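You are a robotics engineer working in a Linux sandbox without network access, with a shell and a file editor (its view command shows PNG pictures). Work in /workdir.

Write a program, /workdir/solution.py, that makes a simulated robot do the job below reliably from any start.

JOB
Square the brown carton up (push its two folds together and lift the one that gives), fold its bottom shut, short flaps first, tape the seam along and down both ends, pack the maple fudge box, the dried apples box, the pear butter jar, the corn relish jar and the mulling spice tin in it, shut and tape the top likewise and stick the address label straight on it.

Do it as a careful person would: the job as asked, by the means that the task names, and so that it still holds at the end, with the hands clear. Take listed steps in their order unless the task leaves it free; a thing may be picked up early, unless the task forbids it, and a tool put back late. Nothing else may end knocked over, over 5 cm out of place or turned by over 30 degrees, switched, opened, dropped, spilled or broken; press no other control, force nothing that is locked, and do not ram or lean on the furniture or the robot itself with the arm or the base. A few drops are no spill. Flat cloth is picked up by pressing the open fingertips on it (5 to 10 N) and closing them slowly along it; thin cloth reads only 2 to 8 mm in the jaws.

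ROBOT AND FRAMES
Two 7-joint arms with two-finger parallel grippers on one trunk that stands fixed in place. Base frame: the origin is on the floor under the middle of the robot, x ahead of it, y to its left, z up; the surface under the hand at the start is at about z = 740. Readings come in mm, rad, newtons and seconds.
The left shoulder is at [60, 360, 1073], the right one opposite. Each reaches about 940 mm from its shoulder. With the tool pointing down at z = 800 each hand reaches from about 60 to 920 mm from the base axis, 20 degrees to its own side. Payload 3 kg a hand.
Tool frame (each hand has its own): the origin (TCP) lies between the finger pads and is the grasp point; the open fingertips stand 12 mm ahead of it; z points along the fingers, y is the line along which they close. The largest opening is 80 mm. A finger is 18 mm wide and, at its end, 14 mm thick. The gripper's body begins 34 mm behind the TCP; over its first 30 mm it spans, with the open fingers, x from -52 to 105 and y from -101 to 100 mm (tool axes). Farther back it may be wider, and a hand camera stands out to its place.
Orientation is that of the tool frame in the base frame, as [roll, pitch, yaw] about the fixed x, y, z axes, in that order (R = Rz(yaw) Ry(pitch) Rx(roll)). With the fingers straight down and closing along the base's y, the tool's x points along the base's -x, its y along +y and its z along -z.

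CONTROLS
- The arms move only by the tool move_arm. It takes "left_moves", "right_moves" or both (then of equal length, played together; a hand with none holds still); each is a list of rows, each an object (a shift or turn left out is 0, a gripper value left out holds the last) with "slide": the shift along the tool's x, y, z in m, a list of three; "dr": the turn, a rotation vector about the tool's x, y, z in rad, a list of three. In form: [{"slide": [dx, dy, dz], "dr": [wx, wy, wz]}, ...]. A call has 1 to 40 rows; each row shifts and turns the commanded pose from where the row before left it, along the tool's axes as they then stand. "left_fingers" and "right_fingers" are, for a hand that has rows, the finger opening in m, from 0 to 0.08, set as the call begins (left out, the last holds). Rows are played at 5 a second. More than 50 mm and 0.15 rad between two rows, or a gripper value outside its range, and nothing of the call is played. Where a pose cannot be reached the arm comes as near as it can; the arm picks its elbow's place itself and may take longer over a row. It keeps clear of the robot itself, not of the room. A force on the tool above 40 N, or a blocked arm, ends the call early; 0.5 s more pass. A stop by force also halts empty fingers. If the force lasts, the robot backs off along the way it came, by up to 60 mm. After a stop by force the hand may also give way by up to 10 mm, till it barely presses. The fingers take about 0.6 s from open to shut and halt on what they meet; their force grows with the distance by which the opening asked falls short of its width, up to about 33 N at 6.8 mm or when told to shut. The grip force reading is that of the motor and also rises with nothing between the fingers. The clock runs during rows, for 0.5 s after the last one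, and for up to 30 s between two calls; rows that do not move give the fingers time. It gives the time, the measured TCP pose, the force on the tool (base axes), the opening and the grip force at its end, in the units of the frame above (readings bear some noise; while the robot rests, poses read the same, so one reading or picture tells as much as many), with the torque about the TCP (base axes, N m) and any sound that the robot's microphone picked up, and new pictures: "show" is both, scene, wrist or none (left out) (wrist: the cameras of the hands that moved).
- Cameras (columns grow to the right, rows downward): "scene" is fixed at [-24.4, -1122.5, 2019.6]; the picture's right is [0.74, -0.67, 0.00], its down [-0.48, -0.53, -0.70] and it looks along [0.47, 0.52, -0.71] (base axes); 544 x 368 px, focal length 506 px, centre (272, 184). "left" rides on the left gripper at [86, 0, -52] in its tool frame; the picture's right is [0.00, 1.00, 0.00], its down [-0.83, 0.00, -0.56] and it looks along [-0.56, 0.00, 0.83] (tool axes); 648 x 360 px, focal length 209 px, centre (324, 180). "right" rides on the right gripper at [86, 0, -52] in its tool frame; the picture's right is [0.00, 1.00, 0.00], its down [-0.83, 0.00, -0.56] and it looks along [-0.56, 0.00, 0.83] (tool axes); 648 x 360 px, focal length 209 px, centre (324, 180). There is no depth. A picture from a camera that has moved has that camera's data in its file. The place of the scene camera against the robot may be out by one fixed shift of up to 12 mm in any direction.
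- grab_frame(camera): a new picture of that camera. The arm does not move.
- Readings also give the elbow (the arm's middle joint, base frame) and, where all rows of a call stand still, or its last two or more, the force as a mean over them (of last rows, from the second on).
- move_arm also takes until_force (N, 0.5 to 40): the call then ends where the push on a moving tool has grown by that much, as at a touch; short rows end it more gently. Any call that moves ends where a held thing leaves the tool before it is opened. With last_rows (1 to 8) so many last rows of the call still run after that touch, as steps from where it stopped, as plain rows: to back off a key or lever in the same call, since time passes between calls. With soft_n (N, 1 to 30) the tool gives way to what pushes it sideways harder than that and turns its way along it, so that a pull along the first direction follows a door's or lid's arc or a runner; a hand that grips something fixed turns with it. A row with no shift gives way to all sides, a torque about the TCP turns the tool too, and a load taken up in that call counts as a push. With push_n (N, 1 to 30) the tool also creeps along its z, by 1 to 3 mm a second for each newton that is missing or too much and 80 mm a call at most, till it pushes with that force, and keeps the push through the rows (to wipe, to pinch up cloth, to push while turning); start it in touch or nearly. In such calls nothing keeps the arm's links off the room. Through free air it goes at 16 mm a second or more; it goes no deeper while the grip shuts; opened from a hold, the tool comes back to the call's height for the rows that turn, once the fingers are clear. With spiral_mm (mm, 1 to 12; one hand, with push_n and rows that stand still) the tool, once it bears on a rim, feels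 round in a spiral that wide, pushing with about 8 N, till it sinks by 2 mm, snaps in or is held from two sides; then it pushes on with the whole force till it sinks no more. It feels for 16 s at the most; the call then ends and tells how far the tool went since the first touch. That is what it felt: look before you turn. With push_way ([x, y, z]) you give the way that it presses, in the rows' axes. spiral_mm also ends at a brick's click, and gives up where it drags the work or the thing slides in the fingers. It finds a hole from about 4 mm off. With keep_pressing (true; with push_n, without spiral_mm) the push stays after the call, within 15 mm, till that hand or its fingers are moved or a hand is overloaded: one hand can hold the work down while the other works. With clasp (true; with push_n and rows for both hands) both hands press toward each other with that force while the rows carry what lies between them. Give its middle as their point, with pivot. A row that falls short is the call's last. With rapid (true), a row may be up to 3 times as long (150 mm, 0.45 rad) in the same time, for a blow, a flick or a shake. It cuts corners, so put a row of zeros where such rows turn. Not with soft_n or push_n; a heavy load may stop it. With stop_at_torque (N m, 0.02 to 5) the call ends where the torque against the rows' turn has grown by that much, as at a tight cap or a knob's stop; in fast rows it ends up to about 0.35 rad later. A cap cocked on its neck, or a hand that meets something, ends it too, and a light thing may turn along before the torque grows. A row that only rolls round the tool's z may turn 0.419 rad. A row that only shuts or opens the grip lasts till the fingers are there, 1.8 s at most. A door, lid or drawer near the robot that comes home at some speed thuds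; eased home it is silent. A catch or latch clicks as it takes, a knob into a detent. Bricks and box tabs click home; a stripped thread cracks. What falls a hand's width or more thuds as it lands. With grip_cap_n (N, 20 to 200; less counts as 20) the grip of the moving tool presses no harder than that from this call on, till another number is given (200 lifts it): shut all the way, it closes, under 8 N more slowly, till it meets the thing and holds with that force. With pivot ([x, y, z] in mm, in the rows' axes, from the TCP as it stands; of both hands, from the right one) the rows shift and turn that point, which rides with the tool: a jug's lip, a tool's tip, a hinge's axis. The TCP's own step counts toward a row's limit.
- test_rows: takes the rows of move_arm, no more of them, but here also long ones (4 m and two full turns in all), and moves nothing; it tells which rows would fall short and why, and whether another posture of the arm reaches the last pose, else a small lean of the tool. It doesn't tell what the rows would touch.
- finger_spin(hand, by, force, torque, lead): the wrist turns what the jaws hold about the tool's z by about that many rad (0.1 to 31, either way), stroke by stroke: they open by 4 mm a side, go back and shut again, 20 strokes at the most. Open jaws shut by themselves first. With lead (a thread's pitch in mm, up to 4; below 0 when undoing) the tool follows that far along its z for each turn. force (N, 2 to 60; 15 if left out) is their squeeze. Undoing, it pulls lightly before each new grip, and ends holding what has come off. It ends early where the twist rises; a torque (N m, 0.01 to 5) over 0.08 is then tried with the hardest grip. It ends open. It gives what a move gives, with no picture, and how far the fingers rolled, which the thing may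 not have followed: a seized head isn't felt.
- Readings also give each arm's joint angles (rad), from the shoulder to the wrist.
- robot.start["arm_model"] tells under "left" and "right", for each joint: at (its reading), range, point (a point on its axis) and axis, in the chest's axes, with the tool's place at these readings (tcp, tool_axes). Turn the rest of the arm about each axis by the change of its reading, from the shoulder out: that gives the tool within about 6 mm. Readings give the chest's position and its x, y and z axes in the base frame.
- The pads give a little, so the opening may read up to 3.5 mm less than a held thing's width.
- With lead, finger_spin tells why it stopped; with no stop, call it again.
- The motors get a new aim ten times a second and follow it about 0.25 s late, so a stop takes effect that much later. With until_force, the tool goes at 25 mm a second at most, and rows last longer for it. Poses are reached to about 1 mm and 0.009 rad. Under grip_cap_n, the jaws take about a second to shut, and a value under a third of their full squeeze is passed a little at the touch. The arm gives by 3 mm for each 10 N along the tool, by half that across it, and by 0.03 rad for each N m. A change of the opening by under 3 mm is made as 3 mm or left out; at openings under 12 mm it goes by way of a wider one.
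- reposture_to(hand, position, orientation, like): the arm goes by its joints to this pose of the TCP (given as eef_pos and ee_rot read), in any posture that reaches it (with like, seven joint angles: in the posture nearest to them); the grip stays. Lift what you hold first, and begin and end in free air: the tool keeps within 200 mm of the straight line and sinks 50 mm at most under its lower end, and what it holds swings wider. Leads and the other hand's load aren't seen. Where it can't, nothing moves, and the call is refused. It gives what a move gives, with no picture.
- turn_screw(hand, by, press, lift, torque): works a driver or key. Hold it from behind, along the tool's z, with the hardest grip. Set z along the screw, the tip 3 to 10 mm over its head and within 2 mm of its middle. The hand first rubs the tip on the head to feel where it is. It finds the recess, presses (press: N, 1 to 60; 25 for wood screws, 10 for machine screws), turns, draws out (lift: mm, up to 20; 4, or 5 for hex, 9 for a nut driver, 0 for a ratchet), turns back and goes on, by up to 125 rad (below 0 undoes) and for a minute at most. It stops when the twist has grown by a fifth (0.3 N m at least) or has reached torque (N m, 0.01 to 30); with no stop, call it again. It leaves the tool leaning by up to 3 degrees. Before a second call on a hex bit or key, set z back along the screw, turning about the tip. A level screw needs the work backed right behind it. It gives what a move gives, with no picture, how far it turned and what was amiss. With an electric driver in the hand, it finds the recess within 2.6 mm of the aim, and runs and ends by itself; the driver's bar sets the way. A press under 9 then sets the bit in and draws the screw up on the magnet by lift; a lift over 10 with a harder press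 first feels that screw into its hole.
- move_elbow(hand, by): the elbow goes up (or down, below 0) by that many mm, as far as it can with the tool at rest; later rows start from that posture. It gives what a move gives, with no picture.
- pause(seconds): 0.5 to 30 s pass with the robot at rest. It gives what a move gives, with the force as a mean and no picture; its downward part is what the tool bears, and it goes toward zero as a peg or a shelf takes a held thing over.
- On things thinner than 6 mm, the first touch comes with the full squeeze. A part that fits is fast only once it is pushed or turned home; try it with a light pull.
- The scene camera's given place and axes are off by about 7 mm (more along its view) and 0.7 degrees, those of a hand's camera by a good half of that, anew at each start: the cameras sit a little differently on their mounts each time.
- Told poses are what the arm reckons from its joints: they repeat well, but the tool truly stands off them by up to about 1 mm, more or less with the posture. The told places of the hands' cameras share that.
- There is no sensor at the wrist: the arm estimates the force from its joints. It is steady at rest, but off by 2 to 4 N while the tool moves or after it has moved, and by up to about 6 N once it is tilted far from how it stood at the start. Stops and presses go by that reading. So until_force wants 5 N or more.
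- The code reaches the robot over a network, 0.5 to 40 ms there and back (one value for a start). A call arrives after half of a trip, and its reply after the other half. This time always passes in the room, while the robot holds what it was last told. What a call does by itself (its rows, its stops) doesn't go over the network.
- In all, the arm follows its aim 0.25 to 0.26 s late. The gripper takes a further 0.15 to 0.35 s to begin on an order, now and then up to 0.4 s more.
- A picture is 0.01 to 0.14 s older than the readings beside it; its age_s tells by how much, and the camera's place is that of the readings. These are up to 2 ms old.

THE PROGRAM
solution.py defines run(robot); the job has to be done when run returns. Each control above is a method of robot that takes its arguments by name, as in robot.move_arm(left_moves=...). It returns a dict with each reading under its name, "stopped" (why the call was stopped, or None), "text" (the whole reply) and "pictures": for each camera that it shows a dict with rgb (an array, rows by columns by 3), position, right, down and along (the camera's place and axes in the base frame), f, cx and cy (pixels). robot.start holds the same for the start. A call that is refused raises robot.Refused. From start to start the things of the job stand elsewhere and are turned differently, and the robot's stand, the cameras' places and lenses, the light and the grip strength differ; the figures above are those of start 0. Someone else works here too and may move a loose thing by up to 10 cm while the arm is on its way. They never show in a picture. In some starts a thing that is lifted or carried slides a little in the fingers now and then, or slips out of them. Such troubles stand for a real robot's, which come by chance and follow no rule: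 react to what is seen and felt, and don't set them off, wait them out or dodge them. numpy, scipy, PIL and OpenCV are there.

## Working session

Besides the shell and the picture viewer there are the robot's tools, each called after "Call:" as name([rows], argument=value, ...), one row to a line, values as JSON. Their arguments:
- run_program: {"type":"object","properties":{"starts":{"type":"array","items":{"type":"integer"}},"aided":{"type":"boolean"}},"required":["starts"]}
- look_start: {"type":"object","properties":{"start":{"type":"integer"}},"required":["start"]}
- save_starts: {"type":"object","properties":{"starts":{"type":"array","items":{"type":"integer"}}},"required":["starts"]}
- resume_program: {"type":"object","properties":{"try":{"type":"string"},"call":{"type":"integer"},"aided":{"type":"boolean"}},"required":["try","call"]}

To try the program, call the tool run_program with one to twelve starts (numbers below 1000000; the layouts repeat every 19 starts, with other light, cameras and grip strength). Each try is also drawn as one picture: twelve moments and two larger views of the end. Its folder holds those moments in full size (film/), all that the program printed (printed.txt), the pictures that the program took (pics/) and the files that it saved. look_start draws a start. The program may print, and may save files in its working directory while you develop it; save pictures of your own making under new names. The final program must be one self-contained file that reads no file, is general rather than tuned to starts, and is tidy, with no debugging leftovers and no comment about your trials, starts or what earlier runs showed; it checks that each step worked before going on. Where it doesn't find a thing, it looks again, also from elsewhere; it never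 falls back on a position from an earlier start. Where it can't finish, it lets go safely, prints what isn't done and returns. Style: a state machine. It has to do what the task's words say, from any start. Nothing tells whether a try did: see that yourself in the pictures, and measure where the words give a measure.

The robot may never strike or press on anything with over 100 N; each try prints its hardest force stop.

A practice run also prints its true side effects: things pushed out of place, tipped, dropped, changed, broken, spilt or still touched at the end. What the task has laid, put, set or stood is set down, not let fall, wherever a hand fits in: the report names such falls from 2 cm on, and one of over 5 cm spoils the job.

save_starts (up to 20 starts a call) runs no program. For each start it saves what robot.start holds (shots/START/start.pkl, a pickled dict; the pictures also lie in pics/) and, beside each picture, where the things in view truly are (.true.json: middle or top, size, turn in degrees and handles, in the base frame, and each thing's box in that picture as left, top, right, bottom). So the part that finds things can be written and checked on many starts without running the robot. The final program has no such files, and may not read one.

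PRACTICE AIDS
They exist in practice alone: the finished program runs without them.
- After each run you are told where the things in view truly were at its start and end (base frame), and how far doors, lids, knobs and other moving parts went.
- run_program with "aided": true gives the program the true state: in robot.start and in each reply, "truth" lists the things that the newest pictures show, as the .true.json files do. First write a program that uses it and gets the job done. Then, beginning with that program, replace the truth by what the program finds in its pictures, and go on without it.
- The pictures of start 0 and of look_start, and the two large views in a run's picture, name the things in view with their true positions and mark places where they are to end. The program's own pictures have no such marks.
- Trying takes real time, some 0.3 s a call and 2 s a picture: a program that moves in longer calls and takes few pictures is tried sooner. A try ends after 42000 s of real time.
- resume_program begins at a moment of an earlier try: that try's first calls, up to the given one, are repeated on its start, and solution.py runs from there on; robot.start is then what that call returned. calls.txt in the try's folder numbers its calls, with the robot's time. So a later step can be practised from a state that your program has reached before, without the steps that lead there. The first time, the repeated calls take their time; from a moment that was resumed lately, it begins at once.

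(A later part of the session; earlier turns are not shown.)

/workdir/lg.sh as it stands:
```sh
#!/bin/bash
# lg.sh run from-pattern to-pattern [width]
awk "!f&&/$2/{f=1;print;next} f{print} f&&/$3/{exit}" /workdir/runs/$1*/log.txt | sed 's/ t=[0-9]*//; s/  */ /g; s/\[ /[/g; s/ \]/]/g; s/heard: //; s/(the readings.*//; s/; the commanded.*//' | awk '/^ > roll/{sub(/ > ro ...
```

```bash
cd /workdir; cat src/10_geom.py src/40_things.py
```

```text
import collections
import contextlib
import copy
import functools
import itertools
import math

import cv2
import numpy as np
from scipy import ndimage, optimize, spatial
from scipy.spatial.transform import Rotation

LEFT, RIGHT = "left", "right"
HANDS = (LEFT, RIGHT)
EX, EY, EZ = np.eye(3)
TABLE = 740.0
TIP = 12.0


# ---------------------------------------------------------------- geometry

def vec(*values):
    return np.array(values, float)


def unit(v):
    v = np.asarray(v, float)
    return v / np.linalg.norm(v)


def turn(axis, degrees):
    """Rotation matrix about an axis."""
    return Rotation.from_rotvec(unit(axis) * math.radians(degrees)).as_matrix()


def heading(degrees):
    """Level unit vector at this yaw."""
    return vec(math.cos(math.radians(degrees)), math.sin(math.radians(degrees)), 0)


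def yaw_of(v):
    return math.degrees(math.atan2(v[1], v[0]))


def wrap(degrees, period=360.0):
    return (degrees + period / 2) % period - period / 2


def axes(z, x=None, y=None):
    """Tool axes from the fingers' direction and a hint for x or y."""
    z = unit(z)
    if x is None:
        x = np.cross(y, z)
    x = np.asarray(x, float)
    x = unit(x - z * (x @ z))
    return np.column_stack([x, np.cross(z, x), z])


def down(yaw=0.0, tilt=0.0):
    """Fingers down with the camera looking toward this yaw, and tilted that way."""
    return turn(heading(yaw - 90), tilt) @ axes(-EZ, -heading(yaw))


def sin_cos(degrees):
    return math.sin(math.radians(degrees)), math.cos(math.radians(degrees))


class Pose:
    """A rigid frame: origin p in mm and axes R."""

    def __init__(self, p=(0, 0, 0), R=np.eye(3)):
        self.p = np.array(p, float)
        self.R = np.array(R, float)

    def __matmul__(self, other):
        if isinstance(other, Pose):
            return Pose(self.p + self.R @ other.p, self.R @ other.R)
        return np.asarray(other, float) @ self.R.T + self.p

    def inv(self):
        return Pose(-self.R.T @ self.p, self.R.T)

    def at(self, *point):
        return self @ vec(*point)

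    def moved(self, shift):
        return Pose(self.p + shift, self.R)

    def ahead(self, mm):
        return self.moved(self.R[:, 2] * mm)

    def raised(self, z):
        return Pose((self.p[0], self.p[1], z), self.R)

    def swung(self, centre, axis, degrees):
        R = turn(axis, degrees)
        return Pose(centre + R @ (self.p - centre), R @ self.R)

    def gap(self, other):
        """Distance in mm and angle in degrees to another pose."""
        angle = Rotation.from_matrix(self.R.T @ other.R).magnitude()
        return float(np.linalg.norm(self.p - other.p)), math.degrees(angle)

    def toward(self, other, share):
        rotvec = Rotation.from_matrix(self.R.T @ other.R).as_rotvec()
        R = self.R @ Rotation.from_rotvec(rotvec * share).as_matrix()
        return Pose(self.p + (other.p - self.p) * share, R)

    @property
    def yaw(self):
        return yaw_of(self.R[:, 0])


def level(x, y, z, yaw):
    return Pose((x, y, z), turn(EZ, yaw))


def tips_at(point, R, edge=0.0, inset=0.0):
    """The tool pose with the fingertips at a point; edge picks a spot across their width."""
    return Pose(point - R @ vec(edge, 0, TIP - inset), R)


class Chain:
    """Kinematics of one arm, from the model that the robot gives."""

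    def __init__(self, model, chest):
        self.rest = np.array(model["at"])
        self.low, self.high = np.array(model["range"]).T
        self.points = chest @ np.array(model["point"])
        self.axes = np.array([unit(chest.R @ a) for a in model["axis"]])
        tool = Rotation.from_matrix(np.array(model["tool_axes"]).T).as_matrix()
        self.tool = chest @ Pose(model["tcp"], tool)

    def forward(self, q):
        """Tool pose, joint points and joint axes at these angles."""
        turns = Rotation.from_rotvec(self.axes * (q - self.rest)[:, None]).as_matrix()
        R, p = np.eye(3), np.zeros(3)
        points, joint_axes = np.empty((7, 3)), np.empty((7, 3))
        for i in range(7):
            points[i], joint_axes[i] = R @ self.points[i] + p, R @ self.axes[i]
            R = R @ turns[i]
            p = points[i] - R @ self.points[i]
        return Pose(p, R) @ self.tool, points, joint_axes

    def solve(self, goal, q, margin=0.06, rounds=40):
        """Joint angles near q that reach the goal, or None."""
        q = np.array(q, float)
        low, high = self.low + margin, self.high - margin
        high[3], low[3] = self.high[3] - margin, 0.55
        for _ in range(rounds):
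            tool, points, joint_axes = self.forward(q)
            twist = Rotation.from_matrix(goal.R @ tool.R.T).as_rotvec()
            error = np.r_[(goal.p - tool.p) / 300, twist]
            if np.abs(error).max() < 2e-3:
                return q
            J = np.vstack([np.cross(joint_axes, tool.p - points).T / 300, joint_axes.T])
            for _ in range(2):
                step = J.T @ np.linalg.solve(J @ J.T + 2e-3 * np.eye(6), error)
                J = J * ~(((q <= low) & (step < 0)) | ((q >= high) & (step > 0)))
            q = np.clip(q + step * min(1, 0.4 / max(np.abs(step).max(), 1e-9)), low, high)
        return None


# ---------------------------------------------------------------- the things of the job

# A colour is its tones against the wood, from shade to glare, and how far they may stray.
YELLOW = [(-0.15, 0.07, -0.45), (0.15, 0.0, -0.38)], (0.22, 0.10, 0.13)
GREEN = [(-0.40, -0.68, -0.15), (0.0, -0.55, -0.15)], (0.35, 0.20, 0.20)
GOLD = [(-0.5, 0.0, -0.38), (-0.05, -0.06, -0.30), (0.32, -0.13, -0.14)], (0.22, 0.09, 0.10)
SILVER = [(-0.2, -0.19, 0.30), (0.2, -0.20, 0.33), (0.55, -0.21, 0.38)], (0.22, 0.10, 0.12)
WHITE = [(0.35, -0.19, 0.35)], (0.28, 0.10, 0.13)
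MAROON = [(-1.25, 0.52, 0.30), (-0.85, 0.38, 0.32), (-0.5, 0.19, 0.36)], (0.28, 0.17, 0.13)
RED = [(-0.45, 0.85, 0.27)], (0.40, 0.28, 0.20)
TIMBER = [(0.0, 0.0, 0.0)], (0.60, 0.10, 0.13)

HALF_LONG, HALF_WIDE, BOARD, FLAP = 105.0, 75.0, 3.5, 75.0
LONG_HINGE, SHORT_HINGE = 55.6, 52.0
STRAIGHT, SHUT = (0, 0, 0, 0), (90, 90, 90, 90)
RIGHT_SIDE, FAR_END, LEFT_SIDE, NEAR_END = range(4)

LABEL_LONG, LABEL_WIDE, LABEL_HIGH = 114.0, 76.0, 75.0
ROLLER, ROLLER_RADIUS = vec(238, -33, 29.5), 10.0
# The tool's pose in the gun's frame. The handle lies against the palm, so the gun cannot pivot.
GUN_GRIP = Pose((46, 0, 12.3), down(0, 3))


def gun_solids(frame=Pose()):
    """The tape gun on its side, in a frame under its handle: handle, hub, roll, roller."""
    return [block((-58, -10, 14), (68, 10, 46), frame), drum(129.5, 28, 38, 8, 56.5, frame),
            drum(129.5, 28, 53, 8, 56, frame), drum(238, -33, 10, 3, 55, frame)]


def feeder_solids(frame=Pose()):
    """The label and its feeder, in a frame under the label's free end."""
    half = LABEL_WIDE / 2
    return [block((0, -half, LABEL_HIGH - 0.3), (LABEL_LONG, half, LABEL_HIGH), frame),
            block((23, -59, 0), (141, 59, LABEL_HIGH - 1), frame)]


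class Shape(collections.namedtuple("Shape", "kind length width height colour")):
    """A box, a standing drum or a lying drum (a roll), in a frame on the table under its middle."""

    def bounds(self, frame=Pose()):
        if self.kind == "drum":
            return [drum(0, 0, self.width / 2, 0, self.height, frame)]
        half = vec(self.length, self.width, 0) / 2
        return [block(-half, half + (0, 0, self.height), frame)]

    def solids(self, frame=Pose()):
        if self.kind != "roll":
            return self.bounds(frame)
        axis = frame @ Pose(EZ * self.height / 2, turn(EX, 90))
        return [drum(0, 0, self.height / 2, -self.width / 2, self.width / 2, axis)]

    def toppled(self):
        """The other ways in which the thing may come to lie."""
        _, length, width, height, colour = self
        if self.kind == "box":
            return [Shape("box", length, height, width, colour), Shape("box", width, height, length, colour)]
        return [Shape("roll", width, height, width, None), self._replace(colour=None)]


class Good:
    """One of the things to be packed."""

    def __init__(self, name, *shape):
        self.name = name
        self.upright = self.shape = Shape(*shape)
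        self.frame = None
        self.packed = self.fallen = False

    def solids(self, frame=None):
        return self.shape.bounds(frame or self.frame)


def the_goods():
    return [Good("maple fudge box", "box", 85, 48, 36, YELLOW),
            Good("dried apples box", "box", 75, 50, 44, GREEN),
            Good("mulling spice tin", "drum", 54, 54, 40, MAROON),
            Good("corn relish jar", "drum", 48, 48, 47, SILVER),
            Good("pear butter jar", "drum", 48, 48, 47, GOLD)]


def carton_solids(frame, skew, upper, lower):
    """Four walls, four upper and four lower flaps, round the z of a frame in their middle.

    Sides come in the order +y, -x, -y, +x; a flap is straight at 0 and shut at 90 degrees.
    """
    a, b = EX * HALF_LONG, heading(skew) * HALF_WIDE
    walls, flaps = [], {1: [], -1: []}
    for k, (middle, way) in enumerate(((b, -a), (-a, -b), (-b, a), (a, b))):
        half, hinge = np.linalg.norm(way), SHORT_HINGE if k % 2 else LONG_HINGE
        side = frame @ level(*middle, yaw_of(way))
        walls.append(block((-half, -BOARD, -hinge), (half, 0, hinge), side))
        for up, angle in ((1, upper[k]), (-1, lower[k])):
            fold = side @ Pose((0, -BOARD / 2, up * hinge), turn(EX, -up * angle))
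            flaps[up].append(block((3 - half, -BOARD / 2, 0), (half - 3, BOARD / 2, up * FLAP), fold))
    return walls + flaps[1] + flaps[-1]


def lying_solids(opened):
    """The carton on its front wall, in a frame under that wall's middle, x toward the far fold."""
    middle = vec(0, 0, BOARD) + HALF_WIDE * turn(EY, -opened)[:, 0]
    return carton_solids(Pose(middle, np.column_stack([-EX, -EZ, -EY])), opened, STRAIGHT, STRAIGHT)


class Carton:
    """The standing carton; its frame is on the table under it, x along the seam toward the robot."""

    def __init__(self, frame, skew):
        self.frame, self.skew = frame, skew
        self.upper, self.lower = list(STRAIGHT), STRAIGHT

    @property
    def middle(self):
        return LONG_HINGE + (FLAP if self.lower == STRAIGHT else BOARD / 2)

    @property
    def top(self):
        """The height of the shut long flaps over the table."""
        return self.middle + LONG_HINGE + BOARD / 2

    @property
    def upper_end(self):
        return "top" if self.lower == SHUT else "bottom"

    def solids(self, frame=Pose()):
        return carton_solids(frame @ Pose(EZ * self.middle), self.skew, self.upper, self.lower)

    def over(self, x, y, height=0.0):
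        """A point given from the middle of the shut top."""
        return self.frame.at(x, y, self.top + height)

    def inward(self, side):
        """The yaw that points from a side to the middle."""
        return self.frame.yaw - 90 + 90 * side

    def on_flap(self, side, angle, radius, along=0.0, face=1):
        """A point on the outer (1) or inner (-1) face of an upper flap, were it at this angle."""
        s, c = sin_cos(angle)
        reach, hinge = (HALF_LONG, SHORT_HINGE) if side % 2 else (HALF_WIDE, LONG_HINGE)
        out = reach + BOARD / 2 - radius * s + face * BOARD / 2 * c
        up = self.middle + hinge + radius * c + face * BOARD / 2 * s
        return self.frame.at(along, 0, up) - heading(self.inward(side)) * out

    def flap_support(self, views, side, angle, spread):
        """How well an upper flap's edges would show at this angle."""
        trial = copy.copy(self)
        trial.upper = self.upper[:side] + [angle] + self.upper[side + 1:]
        others = trial.solids()
        flap = others.pop(4 + side)
        score, length = edge_score([flap], self.frame, views, 8.0, others, spread)
        return score * length / (length + 150)

    def measure(self, views, reach, flaps, skews):
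        """Fits the place, the skew and the flaps {side: (low, high)}; gives the fit's score."""
        self.frame, _ = fit(self.solids(), self.frame, views, reach, 6 + reach / 5, 10.0)
        for spread, step in ((1, 3.0), (0, 1.0)):
            for side, (low, high) in flaps.items():
                if not spread:
                    low, high = self.upper[side] - 3, self.upper[side] + 3
                self.upper[side] = max(np.arange(low, high + 0.1, step),
                                       key=lambda angle: self.flap_support(views, side, angle, spread))
            found = []
            for self.skew in self.skew + step * np.array(skews):
                found.append((*fit(self.solids(), self.frame, views, 0, 2, 10.0, keep=1), self.skew))
            self.frame, score, self.skew = max(found, key=lambda result: result[1])
        return score

    def tape_shown(self, views):
        """The shares of the seam and of the two ends below it that are yellower than the board beside them."""
        seam, depths = self.frame.R[:, 0], range(-12, -40, -3)
        runs = [(EZ, [(x, 0) for x in range(-95, 96, 10)])]
        runs += [(seam * end, [((HALF_LONG + BOARD) * end, depth) for depth in depths]) for end in (-1, 1)]
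        shares = []
        for normal, line in runs:
            grid = np.array([[self.over(x, y, height) for x, height in line] for y in (-45, -10, 10, 45)])
            taped = np.zeros(len(line), bool)
            for view in views:
                if unit(view.frame.p - grid.mean((0, 1))) @ normal > 0.15:
                    contrast = vec(1, -1, -1, 1) @ view.read(view.tones(), grid)[..., 2] / 2
                    taped |= (contrast > 0.1) & view.read(view.free, grid).all(0)
            shares.append(taped.mean())
        return shares

    def find_label(self, views):
        """The frame under the middle of a label on the top, in the carton's own, or None."""
        half = vec(LABEL_LONG, LABEL_WIDE, 0) / 2
        sheet = [block(EZ * (self.top - 0.3) - half, EZ * self.top + half)]
        x, y, _ = self.frame.p
        _, frame = find_shape(views, sheet, sheet, WHITE, (x - 70, x + 70, y - 70, y + 70),
                              self.frame.yaw + np.arange(-30, 31, 3.0))
        return frame and self.frame.inv() @ frame


# ---------------------------------------------------------------- finding them

def likeness(tones, colour):
    """How much tones look like a colour; the colour None stands for anything but wood."""
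    if colour is None:
        return 1 - likeness(tones, TIMBER) ** 0.5
    samples, stray = map(np.float32, colour)
    return np.exp(-0.5 * np.min([(((tones - sample) / stray) ** 2).sum(-1) for sample in samples], 0))


def colour_map(views, colour, grid):
    """How much the points of a grid look like a colour, and in how many views they show."""
    sight = np.array([view.read(view.free, grid) > 0 for view in views])
    like = np.array([view.read(likeness(view.tones(), colour), grid) for view in views])
    return (like * sight).sum(0) / np.maximum(sight.sum(0), 1), sight.sum(0)


def colour_places(views, faces, colour, area, yaws, taken=(), keep=3):
    """Where in an area (x0, x1, y0, y1) the tops of these solids match a colour: (match, frame)."""
    cell = 2.0
    reach = max(np.linalg.norm(face.corners[:, :2], axis=1).max() for face in faces) + 12
    rim = math.ceil(reach / cell)
    xs, ys = (np.arange(low - rim * cell, high + rim * cell, cell) for low, high in (area[:2], area[2:]))
    top = max(face.corners[:, 2].max() for face in faces)
    grid = table_grid(xs, ys, TABLE + top)
    like = colour_map(views, colour, grid)[0].astype(np.float32)
    for solid in taken:
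        like[solid.distance(grid * (1, 1, 0) + (0, 0, solid.corners[:, 2].mean())) < 2] = 0
    local = table_grid(*[np.arange(-rim, rim + 1) * cell] * 2, 0)
    scores = []
    for yaw in yaws:
        spots = local @ turn(EZ, yaw)
        outside = np.min([(spots @ face.normals[:-2].T - face.offsets[:-2]).max(-1) for face in faces], 0)
        inner, band = outside < -1, (outside > 3) & (outside < 10)
        scores.append(cv2.filter2D(like, -1, inner / inner.sum() - 0.8 * band / band.sum()))
    best, which = np.max(scores, 0)[rim:-rim, rim:-rim], np.argmax(scores, 0)[rim:-rim, rim:-rim]
    peaks = np.argwhere((best == ndimage.maximum_filter(best, 15)) & (best > 0.15))
    peaks = sorted(peaks, key=lambda p: -best[p[0], p[1]])[:keep]
    return [(best[i, j], level(xs[i + rim], ys[j + rim], TABLE, yaws[which[i, j]])) for i, j in peaks]


def find_shape(views, solids, faces, colour, area, yaws, taken=()):
    """A thing known by its shape and the colour of some top faces: (sureness, frame or None)."""
    found = [(0.9, None)]
    for match, frame in colour_places(views, faces, colour, area, yaws, taken):
        swing = yaws[1] - yaws[0] if len(yaws) > 1 else 0
        frame, score = fit(solids, frame, views, 3 if colour else 12, swing if colour else 45 * bool(swing), keep=1)
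        if score > 0.38:
            found.append((match + score, frame))
    return max(found, key=lambda pair: pair[0])


def find_good(views, shape, area, taken=()):
    yaws = [0] if shape.kind == "drum" else np.arange(-90, 90, 7.5)
    return find_shape(views, shape.solids(), shape.bounds(), shape.colour, area, yaws, taken)


def find_gun(views, area):
    return find_shape(views, gun_solids(), gun_solids()[:2], RED, area, np.arange(-180, 180, 5.0))[1]


def find_label(views, area):
    """The frame under the label's free end, x along the label, or None."""
    middle = Pose((LABEL_LONG / 2, 0, 0))
    sheet = [block((-LABEL_LONG / 2, -LABEL_WIDE / 2, 0), (LABEL_LONG / 2, LABEL_WIDE / 2, LABEL_HIGH))]
    found = [fit(feeder_solids(), frame @ level(0, 0, 0, half_turn) @ middle.inv(), views, 15, 8)
             for _, frame in colour_places(views, sheet, WHITE, area, np.arange(-90, 90, 6.0), keep=2)
             for half_turn in (0, 180)]
    frame, score = max(found, key=lambda pair: pair[1], default=(None, 0))
    return fit(feeder_solids()[:1], frame, views, 3, 2, keep=1)[0] if score > 0.5 else None


def find_flat_carton(views, area):
    """Looks for the two dark slots of the flat carton, then for its edges."""
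    xs, ys = np.arange(area[0] - 140, area[1] + 140, 2.0), np.arange(area[2] - 140, area[3] + 140, 2.0)
    grid = table_grid(xs, ys, TABLE + 3 * BOARD)
    wood, sight = colour_map(views, TIMBER, grid)
    dark = np.max([view.read(-view.tones()[..., 0] * view.free, grid) for view in views], 0)
    lines = np.clip(cv2.morphologyEx(dark, cv2.MORPH_TOPHAT, np.ones((9, 9), np.uint8)), 0, 0.8)
    local = table_grid(*[np.arange(-70, 71) * 2.0] * 2, 0)
    places = []
    for yaw in np.arange(-180, 0, 2.0):
        x, y, _ = np.abs(np.moveaxis(local @ turn(EZ, yaw), 2, 0))
        slots, board = (x < 3) & (y > 58) & (y < 128), (x < 100) & (y < 120) & (x > 12)
        score = cv2.filter2D(lines, -1, slots / slots.sum() - board / board.sum())
        score *= cv2.filter2D(wood.astype(np.float32), -1, board / board.sum())
        i, j = np.unravel_index(score[70:-70, 70:-70].argmax(), (len(xs) - 140, len(ys) - 140))
        places.append((score[i + 70, j + 70], level(xs[i + 70], ys[j + 70], TABLE, yaw)))
    slot = Pose((HALF_LONG - 2 * HALF_WIDE, 0, 0))
    found = [fit(lying_solids(2), frame @ level(0, 0, 0, half_turn) @ slot, views, 9, 2, 10, keep=2)
             for _, frame in sorted(places, key=lambda pair: -pair[0])[:2] for half_turn in (0, 180)]
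    frame, score = max(found, key=lambda pair: pair[1])
    return frame if score > 0.3 else None


def find_lying_carton(views, frame, angles, reach):
    """The carton lying near a frame, opened by one of these angles: (frame, angle, score)."""
    found = [(*fit(lying_solids(angle), frame, views, reach, 3 + reach / 9, 10.0, keep=3), angle) for angle in angles]
    frame, _, angle = max(found, key=lambda result: result[1])
    found = [(*fit(lying_solids(angle + more), frame, views, 3, 1, 10.0, keep=1), angle + more)
             for more in (-2, -1, 0, 1, 2)]
    frame, score, angle = max(found, key=lambda result: result[1])
    return frame, angle, score


def find_table_edges(views):
    """The x of the table's front edge and the y of its left edge."""
    xs, ys = np.arange(400, 960, 2.0), np.arange(-700, 700, 2.0)
    grid = table_grid(xs, ys, TABLE)
    bare = np.zeros(grid.shape[:2])
    for view in views:
        _, red, blue = np.moveaxis(view.read(view.tones(), grid), 2, 0)
        bare += np.where((red < -0.13) & (blue > 0.22), 1, -0.5) * (view.read(view.free, grid) > 0)
    off = np.sign(bare)
    front = np.cumsum(off[:, (ys > -500) & (ys < 250)].sum(1))
    left = np.cumsum(off[xs > xs[front.argmax()]].sum(0)[::-1])
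    return xs[front.argmax()] + 1, ys[::-1][left.argmax()] - 1
```

```bash
cd /workdir; cat src/30_vision.py; ./lg.sh 067_start46 '== fetch_gun' '== stow_gun' 170
```

```text
# ---------------------------------------------------------------- solids

class Solid:
    """A convex outline, drawn out from low to high along the z of its frame."""

    def __init__(self, frame, outline, low, high):
        count = len(outline)
        self.corners = frame @ np.vstack([np.c_[outline, np.full(count, z)] for z in (low, high)])
        along = np.roll(outline, -1, 0) - outline
        sides = np.c_[along[:, 1], -along[:, 0], np.zeros(count)]
        sides /= np.linalg.norm(sides, axis=1, keepdims=True)
        self.normals = np.vstack([sides, -EZ, EZ]) @ frame.R.T
        self.offsets = (self.corners @ self.normals.T).max(0)
        i = np.arange(count)
        j = (i + 1) % count
        self.ends = np.vstack([np.c_[i, j], np.c_[i, j] + count, np.c_[j, j + count]])
        self.faces = np.vstack([np.c_[i, 0 * i + count], np.c_[i, 0 * i + count + 1], np.c_[i, j]])

    def edges(self, eye, spacing):
        """Points on the edges that show from the eye, and their directions."""
        facing = (self.normals @ eye > self.offsets)[self.faces]
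        sharp = (self.normals[self.faces[:, 0]] * self.normals[self.faces[:, 1]]).sum(1) < 0.7
        shown = (facing[:, 0] != facing[:, 1]) | (facing.all(1) & sharp)
        points, ways = [np.empty((0, 3))], [np.empty((0, 3))]
        for a, b in self.corners[self.ends[shown]]:
            length = np.linalg.norm(b - a)
            if length > 4:
                count = max(1, round(length / spacing))
                points.append(a + np.outer((np.arange(count) + 0.5) / count, b - a))
                ways.append(np.tile((b - a) / length, (count, 1)))
        return np.vstack(points), np.vstack(ways)

    def hides(self, eye, points):
        """Which of the points lie in or behind this solid, seen from the eye."""
        rate = (points - eye) @ self.normals.T
        share = (self.offsets - 0.3 - self.normals @ eye) / np.where(rate == 0, 1e-9, rate)
        enter = np.where(rate < 0, share, 0).max(1)
        leave = np.where(rate >= 0, share, 1).min(1)
        return enter < np.minimum(leave, 1)

    def distance(self, points):
        """How far the points are outside, at least; below zero inside."""
        return (points @ self.normals.T - self.offsets).max(-1)

    def wire(self):
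        """Points along all edges."""
        return np.vstack([np.linspace(a, b, 2 + int(np.linalg.norm(b - a) / 10))
                          for a, b in self.corners[self.ends]])


def block(low, high, frame=Pose()):
    low, high = np.minimum(low, high), np.maximum(low, high)
    outline = [(low[0], low[1]), (high[0], low[1]), (high[0], high[1]), (low[0], high[1])]
    return Solid(frame, np.array(outline, float), low[2], high[2])


def drum(x, y, radius, low, high, frame=Pose()):
    angles = np.linspace(0, 2 * math.pi, 24, endpoint=False)
    return Solid(frame, np.c_[np.cos(angles), np.sin(angles)] * radius + (x, y), low, high)


def clearance(these, those, enough=30.0):
    """The least gap between two lists of solids, counted up to enough."""
    least = enough
    for a, b in itertools.product(these, those):
        apart = np.maximum(a.corners.min(0) - b.corners.max(0), b.corners.min(0) - a.corners.max(0))
        if apart.max() < least:
            least = min(least, a.distance(b.wire).min(), b.distance(a.wire).min())
    return least


def hand_solids(opening, frame=Pose()):
    """The gripper: pads, fingers, body, the box on its back and the camera."""
    half = opening / 2
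    parts = [((-10, s * half, -12), (10, s * (half + 15), 12)) for s in (1, -1)]
    parts += [((-11, s * half, -25), (11, s * (half + 21), -12)) for s in (1, -1)]
    parts += [((-11, s * half, -38), (11, s * (half + 28), -25)) for s in (1, -1)]
    parts += [((-18, -102, -58), (18, 102, -36)), ((-31, -102, -102), (31, 102, -58)),
              ((-52, -15, -82), (-28, 15, -48)), ((75, -16, -106), (112, 16, -52))]
    return [block(low, high, frame) for low, high in parts]


# ---------------------------------------------------------------- pictures

WOOD = vec(205, 155, 95)
WAYS = 12


class View:
    """One picture, with the place of its camera."""

    def __init__(self, picture, mount=Pose(), gain=1.0):
        R = np.column_stack([picture[key] for key in ("right", "down", "along")])
        self.frame = Pose(picture["position"], Rotation.from_matrix(R).as_matrix()) @ mount
        self.f, self.centre = picture["f"], vec(picture["cx"], picture["cy"]) - 0.5
        self.rgb = np.asarray(picture["rgb"], np.float32) * np.float32(gain)
        self.free = np.zeros(self.rgb.shape[:2], np.uint8)
        self.free[2:-2, 2:-2] = 1
        self.maps = {}

    def pixels(self, points):
        local = (points - self.frame.p) @ self.frame.R
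        depth = local[..., 2:]
        uv = local[..., :2] / np.maximum(depth, 5) * self.f + self.centre
        return np.where(depth > 5, uv, -1000)

    def rays(self, uv):
        local = np.c_[(uv - self.centre) / self.f, np.ones(len(uv))]
        return local / np.linalg.norm(local, axis=1, keepdims=True) @ self.frame.R.T

    def cover(self, solids):
        """Takes the pixels that these solids fill out of the picture."""
        for solid in solids:
            uv = self.pixels(solid.wire)
            uv = np.clip(uv[uv[:, 0] != -1000], -5000, 5000)
            if len(uv) > 2:
                hull = cv2.convexHull(uv.astype(np.int32))
                cv2.fillConvexPoly(self.free, hull, 0)
                cv2.polylines(self.free, [hull], True, 0, 7)

    def read(self, image, points):
        """The image's values where a grid of points shows."""
        uv = self.pixels(points).astype(np.float32)
        return cv2.remap(image, uv[..., 0], uv[..., 1], cv2.INTER_LINEAR)

    def tones(self):
        """Brightness, redness and blueness, as logarithms against the wood."""
        if "tones" not in self.maps:
            r, g, b = np.moveaxis(np.log((self.rgb + 20) / (WOOD + 20)), 2, 0)
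            self.maps["tones"] = np.dstack([(r + 2 * g + b) / 4, r - g, b - g]).astype(np.float32)
        return self.maps["tones"]

    def edge_maps(self, spread):
        """For each direction, how clearly (0 to 255) an edge runs within spread pixels."""
        if spread not in self.maps:
            if spread:
                size = np.ones((2 * spread + 1,) * 2, np.uint8)
                maps = [cv2.GaussianBlur(cv2.dilate(m, size), (0, 0), 0.6 * spread)
                        for m in self.edge_maps(0)]
            else:
                steps = np.array([self.steps(math.pi * k / WAYS) for k in range(WAYS)])
                clear = np.maximum(steps - 0.6 * np.roll(steps, WAYS // 2, 0), 0)
                maps = np.tanh(np.log1p(clear / (3 * np.median(steps) + 0.002)) / 2) * self.free * 255
            self.maps[spread] = np.array(maps, np.uint8)
        return self.maps[spread]

    def steps(self, angle):
        x, y = np.meshgrid(np.arange(-6, 7), np.arange(-6, 7))
        along = x * math.cos(angle) + y * math.sin(angle)
        across = y * math.cos(angle) - x * math.sin(angle)
        kernel = across * np.exp(-along ** 2 / 12 - across ** 2 / 1.3)
        change = cv2.filter2D(self.tones(), -1, kernel / (kernel * across).sum())
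        return np.sqrt(change ** 2 @ np.float32([1, 2, 2]))


def table_grid(xs, ys, z):
    x, y = np.meshgrid(xs, ys, indexing="ij")
    return np.dstack([x, y, np.full(x.shape, z)]).astype(float)


# ---------------------------------------------------------------- camera mounts

PAD_MIDDLE = vec(0, 5.2, 1.7)


def find_pads(views, guesses):
    """The middles of the black pads: what stays dark in all of a hand's pictures."""
    brightest = np.max([view.rgb.max(2) for view in views], 0)
    dark = ndimage.binary_opening(brightest < 0.42 * np.median(brightest), iterations=2)
    labels, count = ndimage.label(ndimage.binary_fill_holes(dark))
    blobs = [np.argwhere(labels == i + 1)[:, ::-1] for i in range(count)]
    middles = [blob.mean(0) for blob in blobs if 800 < len(blob) < 2800]
    found = [[m for m in middles if np.linalg.norm(m - guess) < 45] for guess in guesses]
    return np.vstack(found) if all(len(near) == 1 for near in found) else None


def table_features(view):
    """Corner features of the table top, rectified so that they match between views."""
    grid = table_grid(np.arange(450, 1150), np.arange(-850, 450), TABLE + 15)
    grey = view.read(np.clip(view.rgb.mean(2), 0, 255), grid).astype(np.uint8)
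    free = view.read(cv2.erode(view.free, np.ones((9, 9), np.uint8)), grid)
    keys, codes = cv2.SIFT_create(2500, contrastThreshold=0.015).detectAndCompute(grey, free)
    spots = np.array([(450 + key.pt[1], key.pt[0] - 850, TABLE + 15) for key in keys])
    return spots.reshape(-1, 3), codes


def matched_rays(views):
    """For each two views, their indices and the rays (camera axes) to features in both."""
    features = [table_features(view) for view in views]
    for i, j in itertools.combinations(range(len(views)), 2):
        (a, a_codes), (b, b_codes) = features[i], features[j]
        if min(len(a), len(b)) < 10:
            continue
        near = (spatial.distance.cdist(a, b) < 60).astype(np.uint8)
        matches = [m[0] for m in cv2.BFMatcher().knnMatch(a_codes, b_codes, 2, mask=near)
                   if len(m) == 2 and m[0].distance < min(260, 0.7 * m[1].distance)]
        if matches:
            spots = a[[m.queryIdx for m in matches]], b[[m.trainIdx for m in matches]]
            yield [(k, views[k].rays(views[k].pixels(p)) @ views[k].frame.R)
                   for k, p in zip((i, j), spots)]


def find_mounts(shots):
    """How the hands' cameras truly sit against their told places, or None.

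    shots holds (hand, view, tool pose, opening). The pads fix where a camera is,
    features seen from two places fix how it is turned.
    """
    views = [shot[1] for shot in shots]
    pads = {}
    for hand in HANDS:
        own = [shot for shot in shots if shot[0] == hand]
        _, view, tool, opening = own[0]
        places = tool @ ((PAD_MIDDLE + (0, opening / 2, 0)) * np.array([(1, -1, 1), (1, 1, 1)]))
        seen = find_pads([shot[1] for shot in own], view.pixels(places))
        if seen is None:
            return None
        pads[hand] = view, places, seen
    pairs = list(matched_rays(views))

    def mounts_of(x):
        return {hand: Pose(v[:3], Rotation.from_rotvec(np.radians(v[3:])).as_matrix())
                for hand, v in zip(HANDS, x.reshape(2, 6))}

    def misfit(x):
        mounts = mounts_of(x)
        frames = [view.frame @ mounts[hand] for hand, view, _, _ in shots]
        parts = [x / np.tile([10, 10, 10, 0.3, 0.3, 0.3], 2)]
        for hand, (view, places, seen) in pads.items():
            local = (view.frame @ mounts[hand]).inv() @ places
            parts.append(4 * (local[:, :2] / local[:, 2:] * view.f + view.centre - seen).ravel())
        for (i, a_rays), (j, b_rays) in pairs:
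            normal = np.cross(a_rays @ frames[i].R.T, b_rays @ frames[j].R.T)
            gap = normal @ (frames[j].p - frames[i].p) / np.linalg.norm(normal, axis=1)
            parts.append(np.sign(gap) * np.sqrt(0.3 * np.log1p((gap / tolerance) ** 2)))
        return np.concatenate(parts)

    x = np.zeros(12)
    for tolerance in (20, 3, 1):
        x = optimize.least_squares(misfit, x).x
    return mounts_of(x)


# ---------------------------------------------------------------- fitting shapes

def outline(solids, frame, view, spacing, screens=()):
    """The visible edge points of a shape, in its own frame, and their ways in the picture."""
    eye = frame.inv() @ view.frame.p
    points, ways = map(np.vstack, zip(*(solid.edges(eye, spacing) for solid in solids)))
    shown = np.ones(len(points), bool)
    for solid in (*solids, *screens):
        shown &= ~solid.hides(eye, points)
    points, ways = points[shown], ways[shown]
    run = view.pixels(frame @ (points + ways)) - view.pixels(frame @ points)
    return points, np.round(np.arctan2(run[:, 1], run[:, 0]) * WAYS / math.pi).astype(int) % WAYS


def support(view, points, ways, spread):
    """Edge strength at rows of points, and which of them are in sight."""
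    maps = view.edge_maps(spread)
    height, width = view.free.shape
    uv = np.clip(view.pixels(points), 0, (width - 1, height - 1)).astype(np.float32)
    u, v = uv[..., 0], uv[..., 1]
    strength = cv2.remap(maps.reshape(-1, width), u, v + np.float32(ways * height), cv2.INTER_LINEAR)
    sight = cv2.remap(view.free, u, v, cv2.INTER_NEAREST)
    return strength * sight / np.float32(255), sight


def edge_score(solids, frame, views, spacing=6.0, screens=(), spread=0):
    """Mean edge strength on the shape's outline, and the length of it that is in sight."""
    total = count = 0.0
    for view in views:
        points, ways = outline(solids, frame, view, spacing, screens)
        if len(points):
            strength, sight = support(view, (frame @ points)[None], ways, spread)
            total, count = total + strength.sum(), count + sight.sum()
    return total / max(count, 1), count * spacing


def best_places(solids, frame, views, reach, step, turns, spread, spacing, keep=1):
    """The level places within reach of a frame where the shape's edges show best."""
    offsets = np.arange(-reach, reach + step / 2, step)
    shifts = table_grid(offsets, offsets, 0).reshape(-1, 1, 3)
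    scores = np.zeros((len(turns), len(shifts)))
    for row, degrees in zip(scores, turns):
        turned = frame.swung(frame.p, EZ, degrees)
        count = np.full(len(shifts), 10.0)
        for view in views:
            points, ways = outline(solids, turned, view, spacing)
            if len(points):
                strength, sight = support(view, turned @ points + shifts, ways, spread)
                row += strength.sum(1)
                count += sight.sum(1)
        row /= np.maximum(count, 0.85 * count[len(shifts) // 2])
    cube = scores.reshape(len(turns), len(offsets), len(offsets))
    peaks = np.flatnonzero(cube == ndimage.maximum_filter(cube, 3))
    peaks = peaks[np.argsort(-scores.flat[peaks])][:keep]
    return [frame.swung(frame.p, EZ, turns[k // len(shifts)]).moved(shifts[k % len(shifts), 0])
            for k in peaks]


def fit(solids, frame, views, reach, swing, spacing=6.0, keep=4):
    """Searches reach mm and swing degrees round a frame; gives the best frame and its score."""
    radius = max(np.linalg.norm(solid.corners[:, :2], axis=1).max() for solid in solids)
    per_mm = math.degrees(1 / radius)

    def turns(span, step):
        return np.arange(-math.ceil(span / step), math.ceil(span / step) + 1) * step

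    step = 3.0 if reach < 50 else 5.0
    results = []
    for place in best_places(solids, frame, views, math.ceil(reach / step) * step, step,
                             turns(swing, 1.5 * step * per_mm), 2, 2 * spacing, keep):
        for fine, spread in ((1.25, 1), (0.4, 0)):
            span = min(swing, 4 * fine * per_mm)
            place, = best_places(solids, place, views, 4 * fine, fine,
                                 turns(span, 1.34 * fine * per_mm), spread, spacing)
        results.append((place, edge_score(solids, place, views, spacing)[0]))
    return max(results, key=lambda result: result[1])

== fetch_gun #149
 #150 R[697 -697 929] e[0.9 0.7 -0.7] F[0.3 -0.1 -2.] w50.0 
 >#151 see_gun [702.9 -751.7] 11.8 true [1.9 -0.7 29.] yaw+0 tilt0 sc0.79 0.7s
 #152 R[749 -743 835] e[0.8 -0.4 0.4] F[1.1 -0.7 -0.9] w50.0 
 >#153 see_gun [701.7 -753.] 11.8 true [3.4 0.3 29.] yaw+0 tilt0 sc0.79 0.7s
 #154 R[747 -743 761] e[-0.1 0.5 0.7] F[0.3 0.3 -0.3] w50.0 
 #155 R[747 -743 753] e[0.2 0.3 0.4] F[1.6 -0.4 1.] w50.0 
 #156 R[748 -743 753] e[0.9 0.8 0.4] F[1.6 0.8 2.2] w22.0 
 #157 R[747 -744 775] e[-0.1 0.1 0.4] F[0.4 -1. -5.1] w22.0 
 (24 s)
== tape #157
 #158 R[646 -568 788] e[0.2 -0.3 0.4] F[-1. -0.1 -5.9] w22.0 
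 #159 R[850 -291 1048] e[-1.4 -1.2 2.8] F[3.2 -0.2 -4.8] w22.0 
 #160 R[882 -165 1045] e[-1.1 -1.7 3.8] F[3.4 -0.5 -4.4] w22.0 > [-140 -52 -22] lag [0.7 -2.9]
 #161 R[868 -157 1042] e[-0.2 0.9 -0.1] F[3.5 -1.8 -5.] w22.0 > [-124. -52. -22.] lag [-1.3 -0.5]
 #162 R[865 -157 1042] e[0.1 0.5 -0.1] F[2.7 -1.5 -5.4] w22.0 > [-121. -52. -22.] lag [-0.2 -0.]
 #163 R[862 -156 1042] e[0.4 -0.2 0.8] F[5.5 -1.4 -4.9] w22.0 > [-118. -52. -22.] lag [2.9 0.7]
 #164 R[860 -156 1042] e[1.1 -0.2 0.8] F[7. -1.2 -5.3] w22.1 > [-115. -52. -22.] lag [4.2 1.]
 #165 R[858 -154 1043] e[1.2 -0.2 1.2] F[6.9 -1.6 -4.7] w22.3 rip> [-112. -52. -22.] lag [4.4 0.7]
 #166 R[855 -154 1042] e[1.1 -0.6 0.3] F[7.4 -2. -5.4] w22.6 > [-109. -52. -22.] lag [4.4 1.6]
 #167 R[852 -153 1043] e[1.6 -0.7 1.2] F[8.8 -2. -4.9] w22.7 > [-106. -52. -22.] lag [5.2 0.9]
 #168 R[849 -152 1043] e[0.9 -0.6 1.4] F[8.4 -2.6 -5.8] w23.2 > [-103. -52. -22.] lag [4.9 0.9]
 #169 R[846 -152 1043] e[1.4 -1. 1.3] F[8.5 -2.3 -5.9] w23.3 > [-100. -52. -22.] lag [5.5 1.]
 #170 R[843 -151 1097] e[1.6 -1.4 1.] F[8.4 -0.7 -5.7] w23.6 rip, rip> [-96.5 2. -22.] lag [6.3 1.6]
 #171 R[843 -151 1101] e[1.5 -1.7 1.3] F[7.8 -1.4 -5.6] w23.6 > [-96.5 6. -22.] lag [6.3 1.3]
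 #172 R[843 -151 1107] e[1. -1.3 3.4] F[7.1 -1.4 -2.5] w23.6 rip> [-96.5 10. -22.] lag [4. -1.8]
 #173 R[842 -149 1110] e[0.5 0.1 2.1] F[5.3 -0.7 -3.7] w23.6 > [-96.5 14. -22.] lag [1.9 -1.2]
 #174 R[797 -134 1132] e[-0.3 0.7 0.7] F[2. -0.7 -5.4] w22.0 > [-86.5 20. -10.] lag [-0.4 -0.6]
 #175 R[797 -135 1127] e[-0.5 -0.1 1.7] F[1.9 -0.6 -2.5] w22.0 > [-86.5 14. -10.] lag [-1.8 -2.2]
 #176 R[703 -105 1126] e[-1.7 -0.5 1.8] F[4.2 -0.9 2.] w22.0 snap, rip, rip> [11.8 6.7 -10.] lag [-2.5 -2.3]
 #177 L[559 -84 969] e[0.3 1.3 -0.4] F[1.6 -0.7 -1.8] w80.0 
 #178 L[583 54 969] e[-0.5 -0.7 0.] F[0.6 -0.5 -1.9] w19.7 
 #179 L[640 -31 954] e[0.2 -0.4 -0.3] F[1.8 -2.7 -4.7] w19.7 
 #180 L[640 -32 942] e[0.9 -0.8 6.9] F[0.9 -4.9 8.4] w19.7 
 #181 R[631 -82 1134] e[-1.7 -0.8 1.3] F[3.6 -0.1 1.6] w22.1 rip, rip> [53.8 6.7 0.] lag [-2.7 -1.5]
 #182 R[582 -65 1137] e[-0.3 -0.8 2.8] F[4. -1.6 5.4] w22.0 rip, rip> [78.8 5.6 8.] lag [0.3 -2.8]
 #183 R[543 -52 1137] e[-0.5 -0.4 3.1] F[3.7 -0.9 3.9] w22.0 rip> [98.8 5.3 14.] lag [1.1 -3.2]
 #184 R[507 -40 1131] e[-1.1 -0.1 0.3] F[3.4 -0.3 -5.8] w22.0 > [115.8 5.2 20.] lag [-2.8 0.]
 #185 R[385 0 1058] e[-0.9 -0.3 1.4] F[2.4 -1.1 -3.8] w22.0 > [137.8 -12. 55.] lag [-1.3 -0.8]
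 #186 R[390 -1 1058] e[-1.4 -0.1 1.7] F[1.6 -1.4 -4.4] w22.0 > [131.8 -12. 55.] lag [-1.9 -1.1]
 #187 R[393 -2 1058] e[-0.7 -0.2 1.8] F[1.2 -0.7 -4.8] w22.0 > [128.8 -12. 55.] lag [-1.2 -1.2]
 #188 R[396 -3 1057] e[-1.4 -0.1 0.5] F[2.2 -0.9 -4.7] w22.0 > [125.8 -12. 55.] lag [-1.9 0.1]
 #189 R[398 -4 1058] e[-1.4 -0.3 1.4] F[1.5 -0.7 -5.1] w22.0 > [122.8 -12. 55.] lag [-1.8 -0.8]
 #190 R[401 -5 1058] e[-1.5 -0. 1.5] F[1.1 -0.5 -4.6] w22.0 > [119.8 -12. 55.] lag [-2. -0.9]
 #191 R[404 -6 1058] e[-1.2 -0.1 1.1] F[1.1 0.3 -4.1] w22.0 > [116.8 -12. 55.] lag [-2.7 0.5]
 #192 R[407 -7 1058] e[-1.5 0.1 1.1] F[-0.4 1.2 -3.5] w22.2 > [113.8 -12. 55.] lag [-3.6 1.1]
 #193 R[410 -8 1058] e[-1. 0.3 1.1] F[0.1 1.3 -3.7] w22.6 > [110.8 -12. 55.] lag [-3.7 1.5]
 #194 R[413 -9 1057] e[-1.4 0.1 0.3] F[-0.1 1.1 -4.] w22.7 > [107.8 -12. 55.] lag [-4. 2.3]
 #195 R[414 -10 1013] e[-1.8 0.1 0.6] F[-0.8 1.1 -5.4] w23.0 > [105.5 -56. 55.] lag [-4.2 1.9]
 #196 R[443 -19 1038] e[-1.6 -0.4 0.5] F[-2. 0.8 -4.9] w23.2 snap> [105.5 -56. 44.] lag [-3.3 0.8]
 (156 s)
== stow_gun #196
```

```bash
cd /workdir; ./lg.sh 067_start42 '== tape' '== long_flaps' 170; ls runs/067_start46/*.bin runs/067_start42/*.bin | xargs -n1 basename | tr '\n' ' '
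```

```text
== tape #158
 #159 R[645 -568 787] e[-0.3 -0.3 -0.2] F[-0.2 0.2 -5.] w21.8 
 #160 R[852 -256 1046] e[0.6 0. 0.1] F[4. 0. -5.2] w21.8 
 #161 R[884 -130 1042] e[1.6 -0.4 0.8] F[0.9 -1.2 -2.6] w21.8 > [-140 -52 -22] lag [2.2 -0.3]
 #162 R[867 -125 1042] e[0.2 -0. 0.1] F[2.4 0.1 -3.9] w21.8 > [-124. -52. -22.] lag [-0.8 -0.8]
 #163 R[864 -124 1042] e[0.2 -0.1 0.4] F[3.6 -0.8 -4.] w21.8 > [-121. -52. -22.] lag [0.9 -0.]
 #164 R[862 -124 1042] e[1.1 -0.6 0.5] F[7.2 -1.3 -4.2] w21.8 rip> [-118. -52. -22.] lag [3.9 1.1]
 #165 R[860 -123 1042] e[1.6 -1.2 0.3] F[8.8 -2.5 -3.5] w22.2 > [-115. -52. -22.] lag [5.1 1.6]
 #166 R[856 -122 1042] e[1. -0.8 0.8] F[9.1 -2.3 -4.9] w22.6 > [-112. -52. -22.] lag [4.8 1.3]
 #167 R[854 -121 1043] e[1.6 -1.3 1.] F[9.9 -3.1 -4.7] w22.6 > [-109. -52. -22.] lag [5.9 1.3]
 #168 R[850 -120 1096] e[1. -0.8 0.7] F[9.2 -3.1 -2.2] w22.6 rip, rip> [-105.9 2. -22.] lag [6.2 2.2]
 #169 R[850 -120 1103] e[0.8 -0.7 3.1] F[7.7 -2. -0.2] w22.6 rip> [-105.9 6. -22.] lag [3.8 -1.5]
 #170 R[850 -119 1104] e[0.2 0.3 0.9] F[5.5 -1.2 -4.] w22.6 > [-105.9 10. -22.] lag [2. 0.2]
 #171 R[804 -104 1128] e[-0.6 0.9 0.2] F[2.6 -1.5 -3.2] w21.8 > [-95.9 16. -10.] lag [-1.9 -0.6]
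 #172 R[804 -105 1123] e[-0.5 0.3 1.7] F[1.6 -0.3 -1.] w21.8 > [-95.9 10. -10.] lag [-1.8 -2.2]
 #173 R[713 -76 1122] e[0.2 -0.7 1.9] F[4.2 -0.3 1.5] w21.8 rip, rip, rip> [1. 6.7 -10.] lag [-2. -2.9]
 #174 L[558 -55 969] e[0.6 -0.5 -0.5] F[-0.5 -0.3 0.4] w79.5 rip
 #175 L[581 85 969] e[-1.2 1.1 -0.3] F[-1.2 0.5 2.5] w20.0 
 #176 L[637 2 953] e[-0.1 1.6 -0.8] F[1.7 2.5 5.] w20.0 
 #177 L[638 1 942] e[1.1 0.5 7.3] F[-0.2 0.5 21.9] w20.0 
 #178 R[642 -53 1131] e[0.2 -0.5 2.3] F[5.8 0.4 4.1] w21.8 rip, rip, rip> [43. 6.7 0.] lag [-0.8 -2.6]
 #179 R[592 -37 1135] e[0.2 0.1 3.4] F[4.8 1.6 4.8] w21.8 rip> [68. 6.3 8.] lag [0.6 -3.6]
 #180 R[554 -24 1134] e[0.7 0. 3.] F[3. 0.2 6.4] w21.8 rip> [88. 6.4 14.] lag [1.3 -3.2]
 #181 R[518 -12 1131] e[0.6 0.6 2.9] F[4.2 0.6 4.3] w21.8 rip> [105. 6.3 20.] lag [1.8 -3.3]
 #182 R[396 26 1056] e[-0.1 0.9 1.7] F[4.7 1.5 -3.9] w21.8 > [127. -12. 55.] lag [-1. -1.2]
 #183 R[403 24 1056] e[1. 0.6 1.6] F[4.3 2.2 -4.1] w21.8 > [121. -12. 55.] lag [0.1 -1.1]
 #184 R[405 24 1056] e[0.2 1.1 1.3] F[1. 2.2 -4.] w21.8 > [118. -12. 55.] lag [-1.7 0.2]
 #185 R[407 23 1056] e[-0.6 1.5 1.3] F[-1. 2.5 -3.8] w22.2 rip> [115. -12. 55.] lag [-3.6 1.2]
 #186 R[409 22 1056] e[-1.4 1.4 1.3] F[-1.9 3.8 -3.9] w22.2 > [112. -12. 55.] lag [-4.9 1.7]
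 #187 R[411 21 1011] e[-1.4 0.7 0.8] F[0.3 1.5 -2.3] w22.2 rip, rip> [110.6 -56. 55.] lag [-4.7 2.2]
 #188 R[439 12 1036] e[-0.5 0.3 1.9] F[-1.4 1.6 -6.9] w22.6 snap> [110.6 -56. 44.] lag [-3.5 -0.]
 (139 s)
== stow_gun #188
 #189 R[407 23 1048] e[0.5 0.2 1.7] F[2.2 -1.2 -4.5] w22.6 
 #190 R[496 -162 1154] e[1.1 1.2 2.1] F[3.3 -1.8 -3.3] w22.2 
 #191 R[642 -569 792] e[-0.7 -1.5 4.3] F[-0.9 1.2 -3.8] w21.8 
 #192 R[709 -629 776] e[-1.1 -1.1 4.1] F[-1.1 -1.8 -4.8] w21.8 
 #193 R[711 -628 754] e[0.5 -0. 1.3] F[-0.1 0.7 -2.8] w21.8 
 #194 R[711 -627 753] e[0.5 0.2 0.8] F[0. -0.9 -0.3] w50.0 
 #195 R[711 -627 836] e[0.4 0.2 0.5] F[-0.2 0.1 0.1] w50.0 
 #196 R[726 -622 931] e[0. 0.2 0.7] F[-0.8 -0.4 -0.1] w50.0 
 >#197 see_gun [668.5 -641.1] 17.4 true [0.6 -0.1 29.] yaw+1 tilt0 sc0.76 0.8s
 (49 s)
== check_tape #197
 #198 L[645 25 952] e[-0. 0.7 -0.1] F[0.5 0.1 2.4] w20.0 
 #199 L[518 330 1059] e[-1.8 0.3 -1.1] F[0.2 0. 0.6] w79.9 R[541 -480 1061] e[0.9 0.1 0.6] F[-0.8 0.6 -0.2] w79.9 
 #200 repose L[520 330 1060] e[1.7 -0.8 0.9] F[-1.7 0.6 0.3] w79.9 
 #201 repose R[540 -480 1060] e[-0.6 -0.1 -0.8] F[-1.5 -0.3 -0.2] w79.9 
 #202 L[558 82 1058] e[-0.5 0.1 0.3] F[-2.6 -0.7 1.1] w79.9 R[732 -225 1058] e[-1.4 0.6 -0.3] F[0.2 1.1 0.] w79.9 
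 >#204 see_carton [644. -74.2] 161.6 sk88 [73 90 73 90] true [3.9 76.9 131.] yaw+0 tilt90 fb89 kb90 kt0 kw92 lb89 lw87 rb89 rw87 sc0.50 2.9s
 (19 s)
== recover #204
 #205 L[558 82 1108] e[-0.1 -0.1 0.] F[-1.9 0.5 -1.3] w79.9 
 #206 repose L[520 330 1060] e[-38.5 248.1 -48.2] F[-2. -0.2 0.4] w79.9 
 #207 R[732 -226 1108] e[0. -0.5 0.2] F[0.1 0.2 -1.6] w79.9 
 #208 repose R[540 -480 1060] e[-191.4 -255.3 -47.9] F[-0.3 1.3 1.1] w79.9 
 #209 L[620 150 1048] e[0. -0.1 -0.2] F[-3. -2.3 -0.9] w79.9 R[620 -379 1048] e[-0.5 0.9 -0.4] F[-1. 0.2 -2.1] w79.9 
 #212 L[700 129 1048] e[-0.2 -0.9 -0.5] F[-0.9 -1.7 -0.7] w79.9 R[700 -480 1047] e[0.1 -0.2 -0.7] F[1.3 -0.7 0.8] w79.9 
 #215 L[620 -19 1048] e[0.1 1.1 0.5] F[-1.9 -0.3 0.] w79.9 R[700 -450 1048] e[0.2 -0.1 0.5] F[1.6 -2.5 -2.] w79.9 
 >#217 see_carton [643.6 -74.2] 161.4 sk88 [73 90 73 90] true [3.2 76.8 131.] yaw+1 tilt90 fb89 kb90 kt0 kw92 lb89 lw87 rb89 rw87 sc0.50 7.1s
 #218 L[559 81 1058] e[-0.2 0.1 0.3] F[0.5 1.2 1.6] w79.9 R[729 -229 1058] e[0.6 0.8 0.6] F[1. -0.4 -0.6] w79.9 
 >#220 see_carton [643.2 -73.4] 161.4 sk88 [73 53 -29 -24] true [2.7 77.4 131.] yaw+1 tilt90 fb89 kb90 kw92 lb89 lw87 rb89 rw87 sc0.46 3.4s
 >#220 see_good maple [718.6 331.3] true [-1.5 -1.1 18.] yaw-0 tilt0 sc0.73 0.2s
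 >#220 see_good dried [611.5 264.2] true [-1.5 -1. 22.] yaw+0 tilt0 sc0.80 0.2s
 >#220 see_good pear [776.8 240.9] true [-2.1 -0.4 23.] yaw-68 tilt0 sc0.69 0.1s
 >#220 see_good corn [582.6 197.6] true [-0.6 1.4 23.] yaw+88 tilt0 sc0.76 0.1s
 >#220 see_good mulli [698.2 254.5] true [0.8 -1. 20.] yaw-24 tilt0 sc0.65 0.1s
 (45 s)
== long_flaps #220

ck_108_bottom_short.bin ck_120_turn.bin ck_133_long_flaps.bin ck_133_turn.bin ck_13_clear.bin ck_150_fetch_gun.bin ck_158_tape.bin ck_15_clear.bin ck_188_stow_gun.bin ck_197_check_tape.bin ck_204_recover.bin ck_220_long_flaps.bin ck_238_recover.bin ck_254_long_flaps.bin ck_26_clear.bin ck_272_recover.bin ck_288_long_flaps.bin ck_306_recover.bin ck_322_long_flaps.bin ck_340_recover.bin ck_356_long_flaps.bin ck_374_recover.bin ck_37_clear.bin ck_390_long_flaps.bin ck_408_give_up.bin ck_48_clear.bin ck_59_clear.bin ck_59_drag.bin ck_69_drag.bin ck_77_drag.bin ck_79_square.bin ck_90_stand.bin ck_9_clear.bin seen.bin ck_107_bottom_short.bin ck_119_turn.bin ck_132_long_flaps.bin ck_132_turn.bin ck_149_fetch_gun.bin ck_157_tape.bin ck_196_stow_gun.bin ck_205_check_tape.bin ck_212_recover.bin ck_228_long_flaps.bin ck_22_clear.bin ck_243_fetch_gun.bin ck_251_tape.bin ck_291_stow_gun.bin ck_300_check_tape.bin ck_307_recover.bin ck_323_long_flaps.bin ck_336_recover.bin ck_33_clear.bin ck_352_long_flaps.bin ck_365_recover.bin ck_381_long_flaps.bin ck_394_recover.bin ck_410_long_flaps.bin ck_423_recover.bin ck_439_long_flaps.bin ck_44_clear.bin ck_452_recover.bin ck_468_long_flaps.bin ck_486_give_up.bin ck_55_clear.bin ck_66_clear.bin ck_66_drag.bin ck_76_drag.bin ck_78_square.bin ck_89_stand.bin ck_9_clear.bin seen.bin 
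```

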